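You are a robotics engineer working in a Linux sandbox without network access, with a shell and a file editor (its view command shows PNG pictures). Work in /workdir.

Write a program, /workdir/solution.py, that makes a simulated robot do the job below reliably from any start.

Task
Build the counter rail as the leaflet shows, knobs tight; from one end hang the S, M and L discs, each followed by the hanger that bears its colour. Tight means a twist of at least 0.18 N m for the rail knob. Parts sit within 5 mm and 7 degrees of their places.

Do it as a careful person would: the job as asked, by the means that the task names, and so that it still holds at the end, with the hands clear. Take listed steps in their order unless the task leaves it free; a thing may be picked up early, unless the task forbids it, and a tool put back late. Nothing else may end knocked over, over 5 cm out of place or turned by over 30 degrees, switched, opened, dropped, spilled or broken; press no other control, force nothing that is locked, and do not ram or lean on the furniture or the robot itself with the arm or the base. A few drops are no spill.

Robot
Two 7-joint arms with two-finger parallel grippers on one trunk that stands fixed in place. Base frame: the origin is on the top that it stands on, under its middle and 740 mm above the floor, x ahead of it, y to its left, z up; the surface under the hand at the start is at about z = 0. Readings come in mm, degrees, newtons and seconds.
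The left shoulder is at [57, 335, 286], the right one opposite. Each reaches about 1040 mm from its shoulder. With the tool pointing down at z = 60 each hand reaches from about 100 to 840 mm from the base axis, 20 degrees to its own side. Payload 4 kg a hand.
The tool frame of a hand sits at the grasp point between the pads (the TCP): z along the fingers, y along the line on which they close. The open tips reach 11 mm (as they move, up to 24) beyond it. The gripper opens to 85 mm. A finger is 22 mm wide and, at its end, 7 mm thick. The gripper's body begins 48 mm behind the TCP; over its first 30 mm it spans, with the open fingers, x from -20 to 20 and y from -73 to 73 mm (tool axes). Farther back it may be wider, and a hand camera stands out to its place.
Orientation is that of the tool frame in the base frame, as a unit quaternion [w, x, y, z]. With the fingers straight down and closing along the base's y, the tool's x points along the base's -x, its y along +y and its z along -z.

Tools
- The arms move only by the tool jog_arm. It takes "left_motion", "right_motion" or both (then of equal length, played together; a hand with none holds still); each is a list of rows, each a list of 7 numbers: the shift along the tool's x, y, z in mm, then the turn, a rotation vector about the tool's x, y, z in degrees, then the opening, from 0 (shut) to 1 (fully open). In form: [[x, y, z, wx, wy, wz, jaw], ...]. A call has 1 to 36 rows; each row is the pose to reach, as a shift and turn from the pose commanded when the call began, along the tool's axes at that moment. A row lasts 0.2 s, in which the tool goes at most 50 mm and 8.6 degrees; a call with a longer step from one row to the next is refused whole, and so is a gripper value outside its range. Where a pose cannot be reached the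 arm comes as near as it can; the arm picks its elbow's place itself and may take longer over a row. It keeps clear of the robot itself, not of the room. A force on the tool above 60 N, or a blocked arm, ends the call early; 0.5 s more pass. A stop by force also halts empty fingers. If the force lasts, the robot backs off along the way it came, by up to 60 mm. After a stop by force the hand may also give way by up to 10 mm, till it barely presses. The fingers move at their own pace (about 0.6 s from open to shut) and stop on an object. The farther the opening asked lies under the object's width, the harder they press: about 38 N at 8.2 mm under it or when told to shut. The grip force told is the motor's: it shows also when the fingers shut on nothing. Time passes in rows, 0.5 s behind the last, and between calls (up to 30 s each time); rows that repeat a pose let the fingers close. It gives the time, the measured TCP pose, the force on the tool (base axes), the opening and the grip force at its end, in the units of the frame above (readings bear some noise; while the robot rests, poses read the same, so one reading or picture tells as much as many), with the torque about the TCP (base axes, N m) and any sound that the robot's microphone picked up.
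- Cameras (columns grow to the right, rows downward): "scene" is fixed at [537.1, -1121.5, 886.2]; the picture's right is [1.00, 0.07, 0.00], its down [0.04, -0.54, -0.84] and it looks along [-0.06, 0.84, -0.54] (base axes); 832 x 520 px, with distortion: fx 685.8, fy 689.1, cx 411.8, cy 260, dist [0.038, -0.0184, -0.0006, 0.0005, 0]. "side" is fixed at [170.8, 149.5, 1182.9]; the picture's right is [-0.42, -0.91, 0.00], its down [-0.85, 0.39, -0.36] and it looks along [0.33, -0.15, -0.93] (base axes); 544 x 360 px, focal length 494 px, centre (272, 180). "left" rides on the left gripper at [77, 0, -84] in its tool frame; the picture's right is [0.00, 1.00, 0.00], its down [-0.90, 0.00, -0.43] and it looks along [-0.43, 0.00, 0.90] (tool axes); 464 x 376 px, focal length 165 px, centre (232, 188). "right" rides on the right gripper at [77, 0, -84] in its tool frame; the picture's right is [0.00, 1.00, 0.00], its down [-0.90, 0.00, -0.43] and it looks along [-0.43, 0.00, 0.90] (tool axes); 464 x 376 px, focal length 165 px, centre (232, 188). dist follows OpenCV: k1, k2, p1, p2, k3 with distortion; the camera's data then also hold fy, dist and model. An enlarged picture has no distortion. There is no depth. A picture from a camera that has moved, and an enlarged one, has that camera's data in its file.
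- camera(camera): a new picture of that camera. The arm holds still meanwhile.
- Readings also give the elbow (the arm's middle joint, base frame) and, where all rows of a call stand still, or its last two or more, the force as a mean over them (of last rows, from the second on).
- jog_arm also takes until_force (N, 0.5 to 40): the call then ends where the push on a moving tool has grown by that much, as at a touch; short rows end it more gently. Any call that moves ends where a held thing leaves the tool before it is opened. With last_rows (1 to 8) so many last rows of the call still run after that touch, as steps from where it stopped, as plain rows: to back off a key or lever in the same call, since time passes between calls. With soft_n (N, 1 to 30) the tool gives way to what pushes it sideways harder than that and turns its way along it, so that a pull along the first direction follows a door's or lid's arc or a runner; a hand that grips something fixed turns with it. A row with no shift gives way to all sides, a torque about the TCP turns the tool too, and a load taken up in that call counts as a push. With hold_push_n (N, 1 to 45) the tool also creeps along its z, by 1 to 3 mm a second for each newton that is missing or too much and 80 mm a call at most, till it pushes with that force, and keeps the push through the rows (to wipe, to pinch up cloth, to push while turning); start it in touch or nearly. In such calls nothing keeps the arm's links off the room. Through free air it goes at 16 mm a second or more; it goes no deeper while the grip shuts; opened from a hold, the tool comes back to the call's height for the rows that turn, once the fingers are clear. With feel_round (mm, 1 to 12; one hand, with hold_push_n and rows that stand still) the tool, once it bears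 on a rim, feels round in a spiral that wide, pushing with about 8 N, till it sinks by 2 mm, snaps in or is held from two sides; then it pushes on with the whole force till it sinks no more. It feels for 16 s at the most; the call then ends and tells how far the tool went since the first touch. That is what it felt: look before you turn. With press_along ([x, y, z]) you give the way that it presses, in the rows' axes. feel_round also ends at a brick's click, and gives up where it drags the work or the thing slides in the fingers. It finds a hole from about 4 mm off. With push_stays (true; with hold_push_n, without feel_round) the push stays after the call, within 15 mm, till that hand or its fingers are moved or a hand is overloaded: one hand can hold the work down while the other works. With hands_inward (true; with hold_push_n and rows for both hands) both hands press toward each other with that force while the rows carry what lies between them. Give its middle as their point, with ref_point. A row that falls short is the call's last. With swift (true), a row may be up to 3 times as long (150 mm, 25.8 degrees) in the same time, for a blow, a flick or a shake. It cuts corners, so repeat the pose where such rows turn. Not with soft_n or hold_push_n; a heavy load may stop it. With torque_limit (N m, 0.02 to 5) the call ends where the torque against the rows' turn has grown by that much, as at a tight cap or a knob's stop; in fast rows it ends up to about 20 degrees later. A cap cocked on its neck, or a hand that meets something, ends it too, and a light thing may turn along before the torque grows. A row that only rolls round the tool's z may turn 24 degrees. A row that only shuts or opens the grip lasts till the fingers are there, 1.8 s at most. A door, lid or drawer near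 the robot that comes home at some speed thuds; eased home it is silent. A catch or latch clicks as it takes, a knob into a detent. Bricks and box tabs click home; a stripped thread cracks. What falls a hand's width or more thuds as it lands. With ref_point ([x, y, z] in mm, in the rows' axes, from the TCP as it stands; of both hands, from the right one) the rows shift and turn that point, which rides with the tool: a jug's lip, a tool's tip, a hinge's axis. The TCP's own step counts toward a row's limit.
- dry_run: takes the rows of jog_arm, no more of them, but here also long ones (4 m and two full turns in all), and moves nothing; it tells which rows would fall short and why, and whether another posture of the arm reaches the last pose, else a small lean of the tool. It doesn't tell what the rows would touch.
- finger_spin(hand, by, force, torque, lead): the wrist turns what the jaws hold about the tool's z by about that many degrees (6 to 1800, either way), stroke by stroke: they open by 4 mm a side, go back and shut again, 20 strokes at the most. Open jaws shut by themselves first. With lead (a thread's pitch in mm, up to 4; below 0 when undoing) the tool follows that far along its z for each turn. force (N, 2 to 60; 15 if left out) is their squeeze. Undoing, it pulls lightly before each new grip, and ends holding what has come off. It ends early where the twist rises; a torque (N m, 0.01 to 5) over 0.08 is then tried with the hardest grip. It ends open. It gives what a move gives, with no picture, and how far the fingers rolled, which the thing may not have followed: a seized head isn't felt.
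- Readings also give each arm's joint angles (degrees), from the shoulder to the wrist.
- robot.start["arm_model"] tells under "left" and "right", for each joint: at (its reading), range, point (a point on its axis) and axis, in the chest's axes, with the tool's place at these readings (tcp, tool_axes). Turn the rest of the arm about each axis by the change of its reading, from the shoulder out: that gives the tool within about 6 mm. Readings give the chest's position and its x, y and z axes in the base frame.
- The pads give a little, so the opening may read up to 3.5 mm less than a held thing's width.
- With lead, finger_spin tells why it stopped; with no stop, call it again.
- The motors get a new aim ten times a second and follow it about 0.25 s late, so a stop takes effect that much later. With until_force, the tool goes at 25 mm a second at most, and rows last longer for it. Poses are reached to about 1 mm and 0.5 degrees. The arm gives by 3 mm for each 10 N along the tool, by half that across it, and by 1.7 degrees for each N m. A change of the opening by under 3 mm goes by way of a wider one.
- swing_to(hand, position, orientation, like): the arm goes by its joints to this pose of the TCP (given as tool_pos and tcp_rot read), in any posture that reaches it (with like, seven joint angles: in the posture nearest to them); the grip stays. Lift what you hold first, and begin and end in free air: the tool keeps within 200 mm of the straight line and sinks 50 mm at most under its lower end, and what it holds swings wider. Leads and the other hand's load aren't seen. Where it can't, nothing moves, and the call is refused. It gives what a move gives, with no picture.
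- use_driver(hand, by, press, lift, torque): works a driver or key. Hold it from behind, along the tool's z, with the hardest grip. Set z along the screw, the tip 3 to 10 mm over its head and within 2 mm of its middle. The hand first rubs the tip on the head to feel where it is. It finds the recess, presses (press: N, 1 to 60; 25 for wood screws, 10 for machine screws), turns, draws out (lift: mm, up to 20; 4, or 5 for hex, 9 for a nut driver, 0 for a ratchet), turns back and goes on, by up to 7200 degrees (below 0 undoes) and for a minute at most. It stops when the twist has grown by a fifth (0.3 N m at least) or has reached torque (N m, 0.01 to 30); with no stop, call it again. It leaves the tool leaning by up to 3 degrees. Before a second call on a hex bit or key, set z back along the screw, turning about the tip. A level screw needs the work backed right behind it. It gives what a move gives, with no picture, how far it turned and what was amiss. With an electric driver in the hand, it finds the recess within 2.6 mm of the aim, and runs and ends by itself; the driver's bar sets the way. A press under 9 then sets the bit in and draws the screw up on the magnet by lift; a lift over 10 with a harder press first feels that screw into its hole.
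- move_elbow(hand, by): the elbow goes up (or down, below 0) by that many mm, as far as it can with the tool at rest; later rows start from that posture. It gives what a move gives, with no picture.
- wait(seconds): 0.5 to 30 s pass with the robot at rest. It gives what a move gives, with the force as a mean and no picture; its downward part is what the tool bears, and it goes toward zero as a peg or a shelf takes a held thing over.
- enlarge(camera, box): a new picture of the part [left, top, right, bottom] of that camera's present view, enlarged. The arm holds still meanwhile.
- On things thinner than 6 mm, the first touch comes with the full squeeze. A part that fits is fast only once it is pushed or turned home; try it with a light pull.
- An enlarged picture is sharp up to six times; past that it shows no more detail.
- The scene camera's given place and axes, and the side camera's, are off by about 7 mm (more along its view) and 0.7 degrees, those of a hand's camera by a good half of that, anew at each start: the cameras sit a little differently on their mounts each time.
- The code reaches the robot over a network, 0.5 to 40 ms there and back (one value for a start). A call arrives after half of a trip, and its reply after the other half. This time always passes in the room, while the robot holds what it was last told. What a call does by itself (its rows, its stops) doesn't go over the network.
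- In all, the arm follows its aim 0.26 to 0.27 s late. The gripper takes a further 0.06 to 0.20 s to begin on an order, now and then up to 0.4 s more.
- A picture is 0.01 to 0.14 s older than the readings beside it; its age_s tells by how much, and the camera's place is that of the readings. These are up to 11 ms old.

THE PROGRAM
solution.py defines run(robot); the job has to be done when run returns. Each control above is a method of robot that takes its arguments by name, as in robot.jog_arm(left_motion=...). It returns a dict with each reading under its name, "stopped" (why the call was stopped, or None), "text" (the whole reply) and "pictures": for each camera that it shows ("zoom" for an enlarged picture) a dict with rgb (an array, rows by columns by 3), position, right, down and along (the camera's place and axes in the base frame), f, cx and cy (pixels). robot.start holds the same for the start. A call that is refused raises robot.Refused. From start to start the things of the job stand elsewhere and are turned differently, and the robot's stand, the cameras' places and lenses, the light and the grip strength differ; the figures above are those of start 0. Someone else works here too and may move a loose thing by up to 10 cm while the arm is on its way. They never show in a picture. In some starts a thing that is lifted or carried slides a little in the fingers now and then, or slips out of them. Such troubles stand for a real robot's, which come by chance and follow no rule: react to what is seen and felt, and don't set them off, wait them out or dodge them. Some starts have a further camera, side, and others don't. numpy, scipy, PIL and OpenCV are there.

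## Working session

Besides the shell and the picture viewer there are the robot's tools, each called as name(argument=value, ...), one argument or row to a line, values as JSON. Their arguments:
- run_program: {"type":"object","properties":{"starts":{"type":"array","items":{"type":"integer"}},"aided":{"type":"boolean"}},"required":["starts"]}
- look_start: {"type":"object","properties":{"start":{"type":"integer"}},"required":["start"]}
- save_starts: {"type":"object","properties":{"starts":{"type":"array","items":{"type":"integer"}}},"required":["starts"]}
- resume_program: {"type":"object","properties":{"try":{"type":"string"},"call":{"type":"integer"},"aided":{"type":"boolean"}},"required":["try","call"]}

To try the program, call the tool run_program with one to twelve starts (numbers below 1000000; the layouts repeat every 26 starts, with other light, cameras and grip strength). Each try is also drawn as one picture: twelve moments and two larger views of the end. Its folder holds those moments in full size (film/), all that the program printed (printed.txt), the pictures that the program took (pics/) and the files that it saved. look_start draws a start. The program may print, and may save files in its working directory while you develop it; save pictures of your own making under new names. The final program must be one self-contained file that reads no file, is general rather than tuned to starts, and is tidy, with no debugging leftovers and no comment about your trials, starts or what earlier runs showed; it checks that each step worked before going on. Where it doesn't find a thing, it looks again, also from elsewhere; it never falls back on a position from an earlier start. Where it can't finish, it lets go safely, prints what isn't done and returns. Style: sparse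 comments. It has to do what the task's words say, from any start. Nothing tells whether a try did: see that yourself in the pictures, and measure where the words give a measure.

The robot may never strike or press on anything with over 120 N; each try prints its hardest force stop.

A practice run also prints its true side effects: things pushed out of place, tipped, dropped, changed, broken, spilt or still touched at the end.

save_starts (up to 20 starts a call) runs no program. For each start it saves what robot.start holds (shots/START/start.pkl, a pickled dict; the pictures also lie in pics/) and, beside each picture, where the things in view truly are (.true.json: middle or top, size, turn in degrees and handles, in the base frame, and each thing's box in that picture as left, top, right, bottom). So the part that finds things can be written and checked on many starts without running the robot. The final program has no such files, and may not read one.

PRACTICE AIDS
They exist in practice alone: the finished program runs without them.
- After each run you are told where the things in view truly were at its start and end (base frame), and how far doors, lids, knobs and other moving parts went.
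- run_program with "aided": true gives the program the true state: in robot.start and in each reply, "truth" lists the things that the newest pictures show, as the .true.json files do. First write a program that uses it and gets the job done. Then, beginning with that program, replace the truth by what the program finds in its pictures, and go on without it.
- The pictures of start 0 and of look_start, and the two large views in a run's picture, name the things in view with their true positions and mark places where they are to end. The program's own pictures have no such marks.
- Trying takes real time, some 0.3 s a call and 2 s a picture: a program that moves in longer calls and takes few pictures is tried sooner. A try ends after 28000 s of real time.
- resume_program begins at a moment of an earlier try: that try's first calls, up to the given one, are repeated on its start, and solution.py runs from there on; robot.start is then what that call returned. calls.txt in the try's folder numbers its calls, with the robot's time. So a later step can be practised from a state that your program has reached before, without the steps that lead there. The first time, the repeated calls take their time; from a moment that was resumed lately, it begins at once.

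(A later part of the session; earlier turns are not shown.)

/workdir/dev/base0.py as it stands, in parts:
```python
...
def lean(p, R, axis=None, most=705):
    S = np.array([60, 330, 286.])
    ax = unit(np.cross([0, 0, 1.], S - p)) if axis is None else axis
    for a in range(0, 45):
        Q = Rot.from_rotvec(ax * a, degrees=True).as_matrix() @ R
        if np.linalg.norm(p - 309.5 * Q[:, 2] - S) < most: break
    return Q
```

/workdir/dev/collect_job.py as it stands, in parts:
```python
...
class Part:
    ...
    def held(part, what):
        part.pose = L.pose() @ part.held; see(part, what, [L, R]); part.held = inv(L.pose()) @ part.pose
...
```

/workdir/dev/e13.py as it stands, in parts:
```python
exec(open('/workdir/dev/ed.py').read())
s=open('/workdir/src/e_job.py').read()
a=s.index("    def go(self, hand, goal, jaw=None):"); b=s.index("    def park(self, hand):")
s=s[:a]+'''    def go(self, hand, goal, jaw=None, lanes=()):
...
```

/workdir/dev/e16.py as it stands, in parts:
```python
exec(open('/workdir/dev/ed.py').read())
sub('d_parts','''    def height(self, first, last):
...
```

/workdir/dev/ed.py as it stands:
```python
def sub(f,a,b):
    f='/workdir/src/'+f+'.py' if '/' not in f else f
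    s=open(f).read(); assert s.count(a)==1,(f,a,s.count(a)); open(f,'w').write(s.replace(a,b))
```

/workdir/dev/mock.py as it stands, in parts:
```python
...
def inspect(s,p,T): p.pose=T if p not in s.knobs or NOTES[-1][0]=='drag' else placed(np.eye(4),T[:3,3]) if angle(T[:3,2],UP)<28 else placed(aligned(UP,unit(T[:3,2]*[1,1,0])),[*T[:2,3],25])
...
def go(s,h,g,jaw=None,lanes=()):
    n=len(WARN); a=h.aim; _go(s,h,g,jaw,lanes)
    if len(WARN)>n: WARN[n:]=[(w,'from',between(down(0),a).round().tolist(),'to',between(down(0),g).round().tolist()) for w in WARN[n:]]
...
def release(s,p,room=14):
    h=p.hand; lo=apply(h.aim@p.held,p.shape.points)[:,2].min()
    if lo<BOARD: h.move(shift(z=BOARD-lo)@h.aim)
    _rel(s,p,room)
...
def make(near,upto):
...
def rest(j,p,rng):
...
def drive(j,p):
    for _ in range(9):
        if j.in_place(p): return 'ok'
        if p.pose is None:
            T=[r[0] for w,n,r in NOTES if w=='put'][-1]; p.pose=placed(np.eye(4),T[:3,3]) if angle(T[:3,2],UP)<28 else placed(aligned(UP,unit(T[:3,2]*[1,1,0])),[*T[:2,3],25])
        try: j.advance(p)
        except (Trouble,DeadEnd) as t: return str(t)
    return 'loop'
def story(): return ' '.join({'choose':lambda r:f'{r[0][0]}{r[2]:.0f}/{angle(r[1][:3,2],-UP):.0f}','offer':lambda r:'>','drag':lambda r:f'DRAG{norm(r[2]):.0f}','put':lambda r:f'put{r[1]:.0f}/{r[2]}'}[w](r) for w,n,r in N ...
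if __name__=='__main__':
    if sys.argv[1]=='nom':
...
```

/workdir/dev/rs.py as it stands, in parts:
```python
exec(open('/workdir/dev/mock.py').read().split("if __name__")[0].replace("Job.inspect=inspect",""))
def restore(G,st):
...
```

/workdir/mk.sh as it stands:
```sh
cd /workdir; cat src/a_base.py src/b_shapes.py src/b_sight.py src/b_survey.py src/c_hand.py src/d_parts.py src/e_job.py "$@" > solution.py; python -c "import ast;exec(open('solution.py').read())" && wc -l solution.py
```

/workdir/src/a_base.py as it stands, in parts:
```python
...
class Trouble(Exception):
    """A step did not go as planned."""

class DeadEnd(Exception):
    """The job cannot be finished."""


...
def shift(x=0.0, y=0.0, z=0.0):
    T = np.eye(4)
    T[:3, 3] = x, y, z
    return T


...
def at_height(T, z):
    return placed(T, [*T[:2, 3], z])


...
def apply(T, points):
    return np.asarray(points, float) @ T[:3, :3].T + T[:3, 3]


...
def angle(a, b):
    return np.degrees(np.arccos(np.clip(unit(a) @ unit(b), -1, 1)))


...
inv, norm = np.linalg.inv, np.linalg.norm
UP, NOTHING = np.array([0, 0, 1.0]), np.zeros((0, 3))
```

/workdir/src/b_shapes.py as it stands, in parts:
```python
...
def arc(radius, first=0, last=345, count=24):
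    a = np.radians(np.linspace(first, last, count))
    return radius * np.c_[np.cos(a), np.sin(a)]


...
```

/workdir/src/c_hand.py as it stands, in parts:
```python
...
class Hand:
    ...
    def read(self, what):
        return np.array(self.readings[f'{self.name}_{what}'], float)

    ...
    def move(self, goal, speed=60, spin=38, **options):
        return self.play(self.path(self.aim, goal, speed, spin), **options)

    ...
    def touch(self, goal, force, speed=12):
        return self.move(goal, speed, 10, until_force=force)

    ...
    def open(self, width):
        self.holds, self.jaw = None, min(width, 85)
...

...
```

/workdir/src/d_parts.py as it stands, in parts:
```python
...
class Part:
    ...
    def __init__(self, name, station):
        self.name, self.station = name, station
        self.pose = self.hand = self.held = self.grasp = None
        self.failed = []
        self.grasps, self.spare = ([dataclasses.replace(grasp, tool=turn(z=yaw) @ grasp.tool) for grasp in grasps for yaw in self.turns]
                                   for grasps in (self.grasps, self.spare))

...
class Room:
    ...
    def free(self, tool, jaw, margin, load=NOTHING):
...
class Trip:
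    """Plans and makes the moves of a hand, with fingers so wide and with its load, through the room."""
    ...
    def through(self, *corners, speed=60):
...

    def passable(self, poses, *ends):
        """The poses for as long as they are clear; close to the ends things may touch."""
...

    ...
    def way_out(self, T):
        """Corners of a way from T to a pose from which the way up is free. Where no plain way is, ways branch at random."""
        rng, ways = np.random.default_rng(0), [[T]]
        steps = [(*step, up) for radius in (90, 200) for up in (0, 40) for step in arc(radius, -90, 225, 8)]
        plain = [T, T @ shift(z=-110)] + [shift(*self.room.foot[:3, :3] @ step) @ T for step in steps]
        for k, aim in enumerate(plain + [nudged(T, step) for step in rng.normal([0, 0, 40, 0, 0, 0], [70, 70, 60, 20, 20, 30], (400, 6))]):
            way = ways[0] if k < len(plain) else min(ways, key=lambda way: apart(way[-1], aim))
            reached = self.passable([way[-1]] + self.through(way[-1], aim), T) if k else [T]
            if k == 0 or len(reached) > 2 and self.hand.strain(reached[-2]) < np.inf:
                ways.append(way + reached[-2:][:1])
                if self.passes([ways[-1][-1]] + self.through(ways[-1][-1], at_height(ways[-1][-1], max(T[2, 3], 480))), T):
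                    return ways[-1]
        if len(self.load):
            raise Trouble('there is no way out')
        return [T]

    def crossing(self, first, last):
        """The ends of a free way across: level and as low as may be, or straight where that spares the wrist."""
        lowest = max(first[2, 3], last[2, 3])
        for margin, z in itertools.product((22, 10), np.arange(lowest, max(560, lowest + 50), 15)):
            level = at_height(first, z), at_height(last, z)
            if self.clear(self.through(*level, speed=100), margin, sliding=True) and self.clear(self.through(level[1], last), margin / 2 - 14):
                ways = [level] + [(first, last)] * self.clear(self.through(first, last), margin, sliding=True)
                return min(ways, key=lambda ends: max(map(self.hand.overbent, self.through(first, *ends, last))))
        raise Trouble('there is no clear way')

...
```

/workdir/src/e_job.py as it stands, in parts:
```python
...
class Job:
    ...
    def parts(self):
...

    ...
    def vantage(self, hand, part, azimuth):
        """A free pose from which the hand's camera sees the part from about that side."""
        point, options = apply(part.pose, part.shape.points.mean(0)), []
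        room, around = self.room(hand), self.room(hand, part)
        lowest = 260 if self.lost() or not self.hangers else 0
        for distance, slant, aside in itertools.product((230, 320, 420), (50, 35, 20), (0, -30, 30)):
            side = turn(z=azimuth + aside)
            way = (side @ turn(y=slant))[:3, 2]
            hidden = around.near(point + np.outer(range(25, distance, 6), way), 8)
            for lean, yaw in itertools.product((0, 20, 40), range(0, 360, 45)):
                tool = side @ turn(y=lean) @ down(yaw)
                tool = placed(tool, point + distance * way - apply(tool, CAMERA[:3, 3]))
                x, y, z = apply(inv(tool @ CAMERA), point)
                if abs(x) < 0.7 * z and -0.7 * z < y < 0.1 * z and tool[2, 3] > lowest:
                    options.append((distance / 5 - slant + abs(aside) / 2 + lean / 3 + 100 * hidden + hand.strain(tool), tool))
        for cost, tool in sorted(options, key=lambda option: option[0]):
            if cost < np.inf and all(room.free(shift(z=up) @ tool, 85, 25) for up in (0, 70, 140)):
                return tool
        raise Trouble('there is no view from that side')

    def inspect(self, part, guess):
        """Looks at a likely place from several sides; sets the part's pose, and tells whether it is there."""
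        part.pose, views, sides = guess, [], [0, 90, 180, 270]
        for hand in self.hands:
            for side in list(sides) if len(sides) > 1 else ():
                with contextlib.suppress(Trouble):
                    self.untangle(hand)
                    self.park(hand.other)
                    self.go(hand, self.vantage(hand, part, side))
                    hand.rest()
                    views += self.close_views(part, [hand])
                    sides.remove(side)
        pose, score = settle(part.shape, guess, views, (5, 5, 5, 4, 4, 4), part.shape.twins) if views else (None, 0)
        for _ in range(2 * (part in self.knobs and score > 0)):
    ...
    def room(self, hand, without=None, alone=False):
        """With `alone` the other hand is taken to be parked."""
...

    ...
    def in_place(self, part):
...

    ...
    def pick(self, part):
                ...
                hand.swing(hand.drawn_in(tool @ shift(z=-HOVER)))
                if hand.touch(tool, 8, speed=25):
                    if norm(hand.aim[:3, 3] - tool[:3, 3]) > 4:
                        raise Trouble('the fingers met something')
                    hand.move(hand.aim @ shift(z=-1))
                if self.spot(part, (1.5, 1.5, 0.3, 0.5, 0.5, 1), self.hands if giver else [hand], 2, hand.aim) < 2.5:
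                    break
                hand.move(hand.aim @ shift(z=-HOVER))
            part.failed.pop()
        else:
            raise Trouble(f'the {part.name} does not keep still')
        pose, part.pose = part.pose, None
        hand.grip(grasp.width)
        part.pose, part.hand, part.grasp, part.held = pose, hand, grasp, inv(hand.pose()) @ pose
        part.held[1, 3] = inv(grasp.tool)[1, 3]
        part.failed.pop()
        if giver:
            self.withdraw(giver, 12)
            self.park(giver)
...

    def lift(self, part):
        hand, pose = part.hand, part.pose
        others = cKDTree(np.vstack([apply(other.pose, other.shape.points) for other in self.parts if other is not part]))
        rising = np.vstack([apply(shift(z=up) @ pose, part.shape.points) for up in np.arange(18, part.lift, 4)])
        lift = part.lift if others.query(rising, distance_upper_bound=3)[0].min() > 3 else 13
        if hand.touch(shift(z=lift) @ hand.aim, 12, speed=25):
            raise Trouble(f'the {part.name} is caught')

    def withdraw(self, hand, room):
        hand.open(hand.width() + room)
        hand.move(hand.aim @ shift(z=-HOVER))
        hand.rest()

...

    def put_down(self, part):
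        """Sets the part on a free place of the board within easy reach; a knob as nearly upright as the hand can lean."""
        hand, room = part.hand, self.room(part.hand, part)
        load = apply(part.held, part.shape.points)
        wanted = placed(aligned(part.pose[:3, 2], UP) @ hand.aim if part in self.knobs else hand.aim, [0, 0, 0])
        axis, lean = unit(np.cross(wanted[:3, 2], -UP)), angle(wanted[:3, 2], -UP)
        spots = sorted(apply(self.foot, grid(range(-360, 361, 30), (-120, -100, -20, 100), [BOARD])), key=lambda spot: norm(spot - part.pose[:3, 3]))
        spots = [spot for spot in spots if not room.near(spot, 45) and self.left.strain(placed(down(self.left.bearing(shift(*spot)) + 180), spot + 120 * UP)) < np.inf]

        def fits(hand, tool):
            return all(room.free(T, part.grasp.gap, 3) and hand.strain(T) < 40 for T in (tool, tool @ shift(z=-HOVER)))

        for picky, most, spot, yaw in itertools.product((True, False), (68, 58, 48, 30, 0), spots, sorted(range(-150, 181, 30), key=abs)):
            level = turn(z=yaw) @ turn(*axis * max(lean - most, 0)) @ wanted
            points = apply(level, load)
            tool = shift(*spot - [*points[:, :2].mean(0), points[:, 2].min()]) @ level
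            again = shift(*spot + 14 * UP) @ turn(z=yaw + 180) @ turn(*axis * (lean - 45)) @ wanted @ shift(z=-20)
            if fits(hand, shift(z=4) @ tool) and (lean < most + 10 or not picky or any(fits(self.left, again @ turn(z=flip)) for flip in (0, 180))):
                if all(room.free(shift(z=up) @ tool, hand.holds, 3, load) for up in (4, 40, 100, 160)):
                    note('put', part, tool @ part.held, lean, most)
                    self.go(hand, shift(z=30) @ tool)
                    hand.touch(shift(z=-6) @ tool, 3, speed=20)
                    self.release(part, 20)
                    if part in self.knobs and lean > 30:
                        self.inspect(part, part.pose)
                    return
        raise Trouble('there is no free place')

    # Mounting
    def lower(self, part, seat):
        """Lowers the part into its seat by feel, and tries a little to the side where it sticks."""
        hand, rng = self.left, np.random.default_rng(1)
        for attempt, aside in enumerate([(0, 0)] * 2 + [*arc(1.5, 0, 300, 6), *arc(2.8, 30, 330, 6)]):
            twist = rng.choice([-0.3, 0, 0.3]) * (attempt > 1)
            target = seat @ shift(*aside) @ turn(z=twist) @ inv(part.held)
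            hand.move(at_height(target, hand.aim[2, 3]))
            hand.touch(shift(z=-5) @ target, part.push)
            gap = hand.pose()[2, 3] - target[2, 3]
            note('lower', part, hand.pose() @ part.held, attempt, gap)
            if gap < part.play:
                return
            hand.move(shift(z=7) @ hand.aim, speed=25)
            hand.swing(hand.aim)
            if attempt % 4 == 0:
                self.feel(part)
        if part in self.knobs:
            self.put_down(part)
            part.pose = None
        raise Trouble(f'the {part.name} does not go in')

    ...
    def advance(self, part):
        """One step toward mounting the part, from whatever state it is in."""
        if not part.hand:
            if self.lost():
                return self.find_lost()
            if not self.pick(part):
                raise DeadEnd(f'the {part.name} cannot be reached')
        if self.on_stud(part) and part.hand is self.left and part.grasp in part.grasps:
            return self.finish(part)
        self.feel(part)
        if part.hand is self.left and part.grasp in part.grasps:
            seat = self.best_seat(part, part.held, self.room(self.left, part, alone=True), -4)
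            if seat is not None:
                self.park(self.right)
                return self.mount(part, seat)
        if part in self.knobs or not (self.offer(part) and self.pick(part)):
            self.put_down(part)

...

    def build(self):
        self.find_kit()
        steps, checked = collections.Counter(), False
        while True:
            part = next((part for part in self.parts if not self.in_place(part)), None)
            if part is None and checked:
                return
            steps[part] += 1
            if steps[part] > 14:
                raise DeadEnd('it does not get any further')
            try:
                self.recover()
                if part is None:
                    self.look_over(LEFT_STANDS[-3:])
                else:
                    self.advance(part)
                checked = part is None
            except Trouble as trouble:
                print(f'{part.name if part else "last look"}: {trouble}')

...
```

View /workdir/pics/m.png

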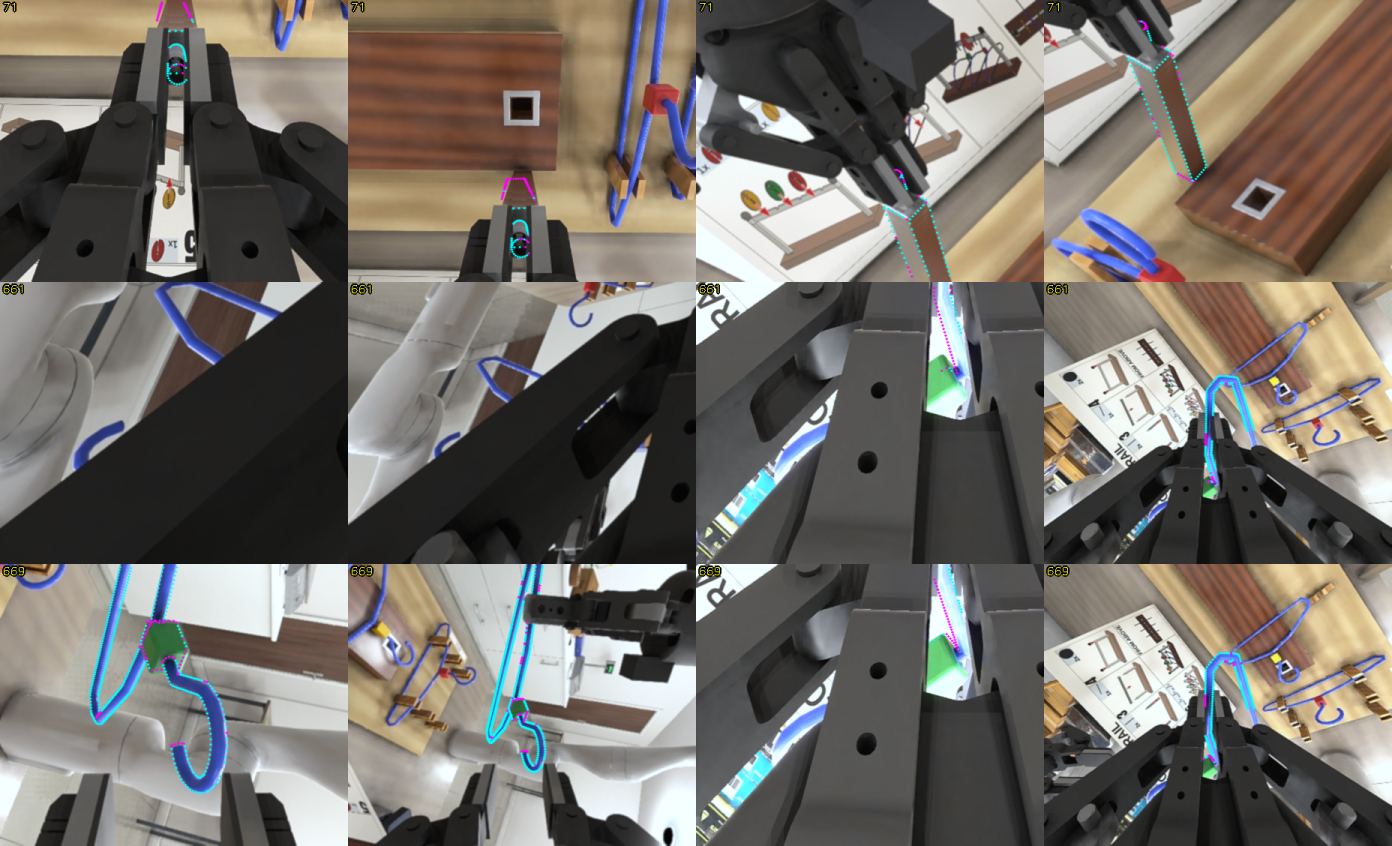

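```bash
cd /workdir; export OMP_NUM_THREADS=1 OPENBLAS_NUM_THREADS=1; cat runs/03[4-7]*/printed.txt | grep ' lower ' | awk '{k=($4 ~ /^\[/)?$3:$4; g=$NF; a=$(NF-1); n[k]++; if(a>0) r[k]++; if(g<-1.5) low[k]=low[k]" "g; if(g>6.5&&k!="knob") hi[k]=hi[k]" "g} END{for(k in n) print k,n[k],"retries",r[k],"low",low[k],"hi",hi[k]}' | cut -c1-400
cat > /tmp/e.py <<'E'
exec(open('/workdir/dev/ed.py').read())
sub('a_base','''class DeadEnd(Exception):''','''class NoWay(Trouble):
    """There is no room for a move."""


class DeadEnd(Exception):''')
sub('d_parts',"raise Trouble('there is no way out')","raise NoWay('there is no way out')")
sub('d_parts',"raise Trouble('there is no clear way')","raise NoWay('there is no clear way')")
sub('d_parts',"        self.failed = []\n","        self.failed, self.blocked, self.patience = [], 0, 0\n")
sub('e_job',"raise Trouble('there is no view from that side')","raise NoWay('there is no view from that side')")
sub('e_job','''    def put_down(self, part):
        """Sets the part on a free place of the board within easy reach; a knob as nearly upright as the hand can lean."""
''','''    def free_place(self, part):
        """The hand's pose that sets the part on the board within easy reach; a knob as nearly upright as the hand can lean."""
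''')
sub('e_job','''                    self.go(hand, shift(z=30) @ tool)
                    hand.touch(shift(z=-6) @ tool, 3, speed=20)
                    self.release(part, 20)
                    if part in self.knobs and lean > 30:
                        self.inspect(part, part.pose)
                    return
        raise Trouble('there is no free place')
''','''                    return tool
        raise NoWay('there is no free place')

    def put_down(self, part):
        """Sets the part on a free place or, failing that, on what is under it."""
        hand = part.hand
        try:
            tool = self.free_place(part)
            self.go(hand, shift(z=30) @ tool)
        except NoWay:
            tool = at_height(hand.aim, 40)
        hand.touch(shift(z=-6) @ tool, 3, speed=20)
        self.release(part, 20)
        if part in self.knobs and angle(part.held[:3, 2], -UP) > 30:
            self.inspect(part, part.pose)
''')
sub('e_job',"            if gap < part.play:\n","            if -3.5 < gap < part.play:\n")
sub('e_job',"        part.failed.pop()\n        if giver:","        part.failed.pop()\n        part.patience = 4\n        if giver:")
sub('e_job','''                raise DeadEnd(f'the {part.name} cannot be reached')
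''','''                part.blocked += 1
                part.pose = None
                raise (Trouble if part.blocked < 3 else DeadEnd)(f'the {part.name} cannot be reached')
        part.patience -= 1
        if part.patience < 0:
            return self.put_down(part)
''')
sub('e_job','''            part = next((part for part in self.parts if not self.in_place(part)), None)
            if part is None and checked:''','''            part = self.next_part()
            if part is None and checked:''')
sub('e_job','''    def build(self):''','''    def next_part(self):
        """The next part in the leaflet's order; within one of its steps, one that is out of reach may wait."""
        waiting = [part for part in self.parts if not self.in_place(part)]
        return min((part for part in waiting if type(part) is type(waiting[0])), key=lambda part: (not part.hand, part.blocked), default=None)

    def build(self):''')
E
python /tmp/e.py; python dev/mock.py nom | grep -v ' ok ' ; (python dev/mock.py "[8,9,10]" 0 8 > /tmp/m1.txt 2>&1 &) ; python dev/mock.py "[0,1,2,3,5,7]" 0 4 2>&1 | cut -c1-150; sleep 20; cut -c1-150 /tmp/m1.txt
```

```text
upright 75 retries 5 low  -2.57 -1.73 -2.49 -1.60 -1.52 -1.94 -2.18 -1.65 -2.46 -1.52 -1.75 -2.77 -1.77 -2.63 -1.94 hi  25.13 25.10 25.10 25.00 25.10
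hanger 74 retries 14 low  -2.65 -5.39 -5.55 -4.84 -5.73 -4.34 -4.48 -5.23 hi  23.16 24.45 22.15 22.15 22.75 22.13 20.83 19.83 18.13 15.89 10.89 9.39 8.09 7.56
knob 64 retries  low  hi 
disc 175 retries 91 low  -5.08 -4.53 -4.86 -5.02 -4.51 hi  46.62 46.45 46.55 46.15 46.15 46.63 46.83 46.83 46.13 45.89 46.29 46.69 47.19 46.35 46.55 46.74 46.74 46.44 46.44 46.64 46.64 46.54 46.14 45.62 45.92 46.62 46.62 46.93 46.44 46.52 46.52 46.42 46.32 46.41 47.01 46.61 46.21 45.95 46.25 46.85 47.15 46.50 46.61 46.27 46.47 46.17 46.27 46.31 46.71 46.71 46.11 45.91 46.01 46.81 46.91 46.42 46.41
bar 31 retries  low  hi 
0 0 first upright [ 316. -122.   19.] ok l16/20 > r16/35 > l16/28 3s 
0 1 first upright [-80. -17.  49.] ok l16/45 1s 
0 2 first upright [-142.  111.   19.] ok l16/45 0s 
0 3 first upright [342. -73.  19.] ok l16/20 > r16/32 > l16/28 3s [(('right', 60, 122, 98, 657), 'from', [460.0, -474.0, 400.0, 57.0, 40.0, -98.0], 't
1 0 second upright [97. 17. 49.] ok l16/45 1s 
1 1 second upright [ 11. 122.  19.] ok l16/45 1s 
1 2 second upright [355. -84.  19.] ok l16/20 > r16/81 > l16/75 3s 
1 3 second upright [-44. -69.  49.] ok l16/45 1s 
2 0 bar [-12. 105.  22.] ok r20/0 > l8/70 2s 
2 1 bar [44. 31. 52.] ok r20/0 > l8/70 2s 
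2 2 bar [391. -82.  18.] the bar cannot be reached  0s 
2 3 bar [ 61. -27.  52.] ok r20/0 > l8/70 2s 
3 0 first knob [-171.  103.   25.] ok l28/18 put104/30 l28/42 put48/68 l28/0 5s 
3 1 first knob [239. -75.  25.] ok l28/10 put88/30 l28/42 put48/68 l28/0 5s 
3 2 first knob [259. 117.  25.] ok l28/30 put88/30 l28/42 put48/68 l28/0 4s [(('left', 11, 8, 50, 405), 'from', [580.0, 307.0, 73.0, 16.0, -33.0, -119
3 3 first knob [-207.   21.   55.] ok l28/50 put88/0 l28/42 put48/68 l28/0 6s 
5 0 yellow disc [ 267. -109.   13.] ok l76/0 > r4/21 > l4/75 3s 
5 1 yellow disc [ 237. -126.   13.] ok l76/14 > r4/54 > l4/73 3s 
5 2 yellow disc [-220.  100.   13.] ok r76/0 > l4/71 2s 
5 3 yellow disc [ 242. -166.   13.] ok l76/14 > r4/53 > l4/75 4s 
7 0 red disc [  10. -175.   13.] ok r76/0 > l4/71 2s 
7 1 red disc [ 390. -128.   13.] ok l76/28 > r4/83 > l4/75 3s 
7 2 red disc [   6. -177.   13.] ok r76/0 > l4/71 2s 
7 3 red disc [193. -97.  13.] ok r76/14 > l4/16 2s 
```

```bash
sleep 45; cut -c1-170 /tmp/m1.txt; pgrep -f mock.py
```

```text
8 0 yellow hanger [ 20. -11.  48.] ok r6/30 > l6/62 3s [(('right', 10, 122, 67, 702), 'from', [491.0, -71.0, 130.0, -22.0, 27.0, -99.0], 'to', [453.0, 0.0, 340.0, 13.0, 0
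8 1 yellow hanger [139.   7.  48.] ok r6/18 > l6/46 6s [(('left', 21, 126, 8, 707), 'from', [568.0, 82.0, 346.0, -25.0, -58.0, -146.0], 'to', [362.0, 55.0, 367.0, 14.0, -
8 2 yellow hanger [129.  32.  48.] there is no way out r14/36 > 8s 
8 3 yellow hanger [-143.    9.   48.] ok r6/30 > l6/59 6s [(('right', 13, 123, 116, 668), 'from', [460.0, -474.0, 400.0, 57.0, 40.0, -98.0], 'to', [305.0, -2.0, 121.0, -3
8 4 yellow hanger [102.  16.  48.] ok r6/35 > l6/87 3s 
8 5 yellow hanger [173. -28.  48.] there is no way out r6/30 > 9s 
8 6 yellow hanger [ 21. -44.  48.] ok r6/0 > l6/70 4s 
8 7 yellow hanger [ 15. -37.  48.] ok r6/0 > l6/31 3s 
9 0 green hanger [-134.  -18.   48.] there is no way out r6/0 > 5s 
9 1 green hanger [-138.  -32.   48.] there is no way out r6/0 > 6s 
9 2 green hanger [-39. -30.  48.] there is no way out r6/30 > 6s 
9 3 green hanger [-383.  -58.   18.] ok r6/35 > l6/62 5s 
9 4 green hanger [118. -18.  48.] ok r6/30 > l6/84 9s [(('left', 25, 126, 0, 696), 'from', [524.0, 104.0, 360.0, -22.0, -110.0, -124.0], 'to', [433.0, 126.0, 367.0, 14.0,
9 5 green hanger [-59. -24.  48.] there is no way out l6/46 > 8s 
9 6 green hanger [-388.  -77.   18.] ok r6/35 > l6/54 2s 
9 7 green hanger [36. 14. 48.] ok r6/30 > l6/84 3s 
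10 0 red hanger [-30.   2.  48.] there is no way out r6/35 > 5s [(('right', 26, 121, -10, 697), 'from', [460.0, -474.0, 400.0, 57.0, 40.0, -98.0], 'to', [370.0, 48.0, 127
10 1 red hanger [-135.  -58.   48.] ok r6/0 > l6/75 5s [(('left', 1, 125, -26, 708), 'from', [539.0, 67.0, 366.0, -17.0, 94.0, 117.0], 'to', [503.0, 196.0, 367.0, 14.0, -
10 2 red hanger [-275. -157.   18.] ok r6/0 > l6/70 2s 
10 3 red hanger [ 93. -66.  48.] there is no way out r6/0 > 5s 
10 4 red hanger [122. -13.  48.] there is no way out r6/0 > 5s 
10 5 red hanger [60. 14. 48.] there is no way out r6/30 > 7s 
10 6 red hanger [-109.  -24.   48.] there is no way out r6/30 > 5s 
10 7 red hanger [-71.  -6.  48.] there is no way out r6/30 > 5s 
```

```bash
cd /workdir; export OMP_NUM_THREADS=1 OPENBLAS_NUM_THREADS=1; cat > /tmp/q.py <<'E'
import sys; sys.argv=['x','x']
src=open('/workdir/dev/mock.py').read(); exec(src[:src.index("if __name__")])
_w=Trip.way_out
def w(s,T):
    try: return _w(s,T)
    except NoWay:
        L=apply(inv(s.room.foot)@T,s.load); print('  fail at',(inv(s.room.foot)@T)[:3,3],'start' if T is s.hand.aim else 'goal','load',L.min(0),L.max(0),'free',[s.room.free(T,s.width,m,s.load) for m in(-1,2,4)],[s.room.free(T,s.width,m) for m in(-1,2,4)], 'd',s.room.tree.query(apply(T,s.load))[0].min().round(1))
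        print('    ',[len(s.passable([T]+s.through(T,shift(*s.room.foot[:3,:3]@[*st,0])@T),T))*5 for st in arc(300,-90,225,8)],len(s.passable([T]+s.through(T,shift(z=300)@T),T))*5)
        raise
Trip.way_out=w
for k,seed in((8,2),(8,5),(9,0),(9,2),(9,5),(10,0),(10,3),(10,5),(10,7)):
    rng=random.Random(seed*20+k); j=make(seed%3==0,k); p=j.parts[k]; p.pose=T=rest(j,p,rng); print(k,seed); drive(j,p)
E
python /tmp/q.py
```

```text
8 2
  fail at [124.5  65.9  80.7] start load [ 25.3 -30.3  54. ] [242.6 132.1  68. ] free [True, True, False] [True, True, True] d 2.3
     [20, 25, 35, 10, 10, 10, 10, 10] 10
8 5
  fail at [218.9 -72.5 130. ] start load [  73.1 -131.9  111. ] [235.1  85.4 125. ] free [True, True, True] [True, True, True] d 14.3
     [45, 40, 20, 20, 20, 20, 15, 15] 55
9 0
  fail at [-151.9 -103.3   74.9] start load [-233.  -147.8   54. ] [-55.   89.9  68. ] free [True, False, False] [True, True, True] d 1.1
     [5, 5, 5, 5, 10, 5, 5, 5] 5
9 2
  fail at [-124.4  -58.1   80.6] start load [-167.6 -129.1   54. ] [70.3 48.6 68. ] free [True, False, False] [True, True, True] d 1.5
     [10, 5, 5, 5, 5, 5, 5, 5] 5
9 5
  fail at [22.9 55.1 82.2] start load [-188.3 -124.6   54. ] [53.4 49.2 68. ] free [True, False, False] [True, True, True] d 0.8
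     [10, 10, 5, 5, 10, 5, 5, 10] 5
10 0
  fail at [-40.5  55.9  82.5] start load [-173.  -101.5   54. ] [102.2  69.   68. ] free [True, False, False] [True, True, False] d 0.6
     [5, 5, 5, 5, 5, 5, 5, 5] 5
10 3
  fail at [  68.9 -101.4   74.9] start load [ -41.1 -177.5   54. ] [192.8  24.2  68. ] free [True, False, False] [True, True, True] d 1.2
     [10, 5, 10, 5, 10, 5, 5, 10] 5
10 5
  fail at [141.8  68.8  73. ] start load [-40.6 -97.6  54. ] [193.6 104.   68. ] free [True, False, False] [True, True, True] d 0.8
     [5, 5, 10, 10, 5, 10, 5, 10] 5
10 7
  fail at [-141.8   84.3   73. ] start load [-182.5 -102.3   54. ] [69.2 92.3 68. ] free [True, False, False] [True, True, True] d 1.0
     [5, 5, 5, 10, 10, 5, 5, 5] 5
```

```bash
cd /workdir; export OMP_NUM_THREADS=1 OPENBLAS_NUM_THREADS=1; cat > /tmp/e.py <<'E'
exec(open('/workdir/dev/ed.py').read())
s=open('src/e_job.py').read()
a,b=s.index("    def lift(self, part):"),s.index("    def withdraw(")
s=s[:a]+'''    def lift(self, part):
        """Lifts the part clear of its holder; where another part is over it, only to where it has most room."""
        others = cKDTree(np.vstack([apply(other.pose, other.shape.points) for other in self.parts if other is not part and other.pose is not None]))
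        gaps = {up: others.query(apply(shift(z=up) @ part.pose, part.shape.points))[0].min() for up in range(4, part.lift, 3)}
        lift = part.lift if min(list(gaps.values())[5:]) > 3 else max(list(gaps)[:4], key=lambda up: min(up, gaps[up]))
        if part.hand.touch(shift(z=lift) @ part.hand.aim, 12, speed=25):
            raise Trouble(f'the {part.name} is caught')

'''+s[b:]
open('src/e_job.py','w').write(s)
E
python /tmp/e.py; python /tmp/q.py; python dev/rep2.py 037_start102 975 'yellow hanger'| cut -c1-170 | tail -5
```

```text
8 2
  fail at [124.5  65.9  74.7] start load [ 25.3 -30.3  48. ] [242.6 132.1  62. ] free [True, True, False] [True, True, True] d 2.3
     [20, 25, 35, 10, 10, 10, 10, 25] 10
8 5
  fail at [218.9 -72.5 130. ] start load [  73.1 -131.9  111. ] [235.1  85.4 125. ] free [True, True, True] [True, True, True] d 14.3
     [45, 40, 20, 20, 20, 20, 15, 15] 55
9 0
  fail at [-151.9 -103.3   71.9] start load [-233.  -147.8   51. ] [-55.   89.9  65. ] free [True, True, False] [True, True, True] d 2.8
     [10, 15, 15, 10, 10, 15, 10, 5] 5
9 2
9 5
10 0
  fail at [-40.5  55.9  76.5] start load [-173.  -101.5   48. ] [102.2  69.   62. ] free [True, True, True] [True, True, True] d 6.2
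     [5, 5, 30, 75, 70, 15, 10, 10] 5
10 3
10 5
  fail at [141.8  68.8  67. ] start load [-40.6 -97.6  48. ] [193.6 104.   62. ] free [True, True, True] [True, True, True] d 6.1
     [5, 5, 10, 30, 20, 15, 10, 10] 5
10 7
  fail at [-141.8   84.3   64. ] start load [-182.5 -102.3   45. ] [69.2 92.3 59. ] free [True, True, True] [True, True, True] d 4.4
     [15, 15, 30, 85, 65, 90, 65, 15] 5
   left 3 -81,34,215 -81,34,220 -81,34,224 [-81  34 224] load 2 hand 4 arm 212 {'until_force': 12}
   left 7 -80,34,224 -79,34,225 -79,33,225 -78,33,226 -77,33,226 -76,33,227 -75,33,227 [-75  33 227] load 8 hand 8 arm 212 {'until_force': 5}
   left 2 -75,32,220 -75,32,214 [-75  32 214] load 1 hand 7 arm 212 {}
   left 6 -75,37,224 -75,42,235 -75,47,245 -75,51,256 -75,56,266 -75,61,277 [-75  61 277] load 99 hand 8 arm 213 {}
l6/31
```

```bash
cd /workdir; export OMP_NUM_THREADS=1 OPENBLAS_NUM_THREADS=1; python dev/mock.py nom | grep -v ' ok '; sh mk.sh dev/trace.py
```

```text
1777 solution.py
```

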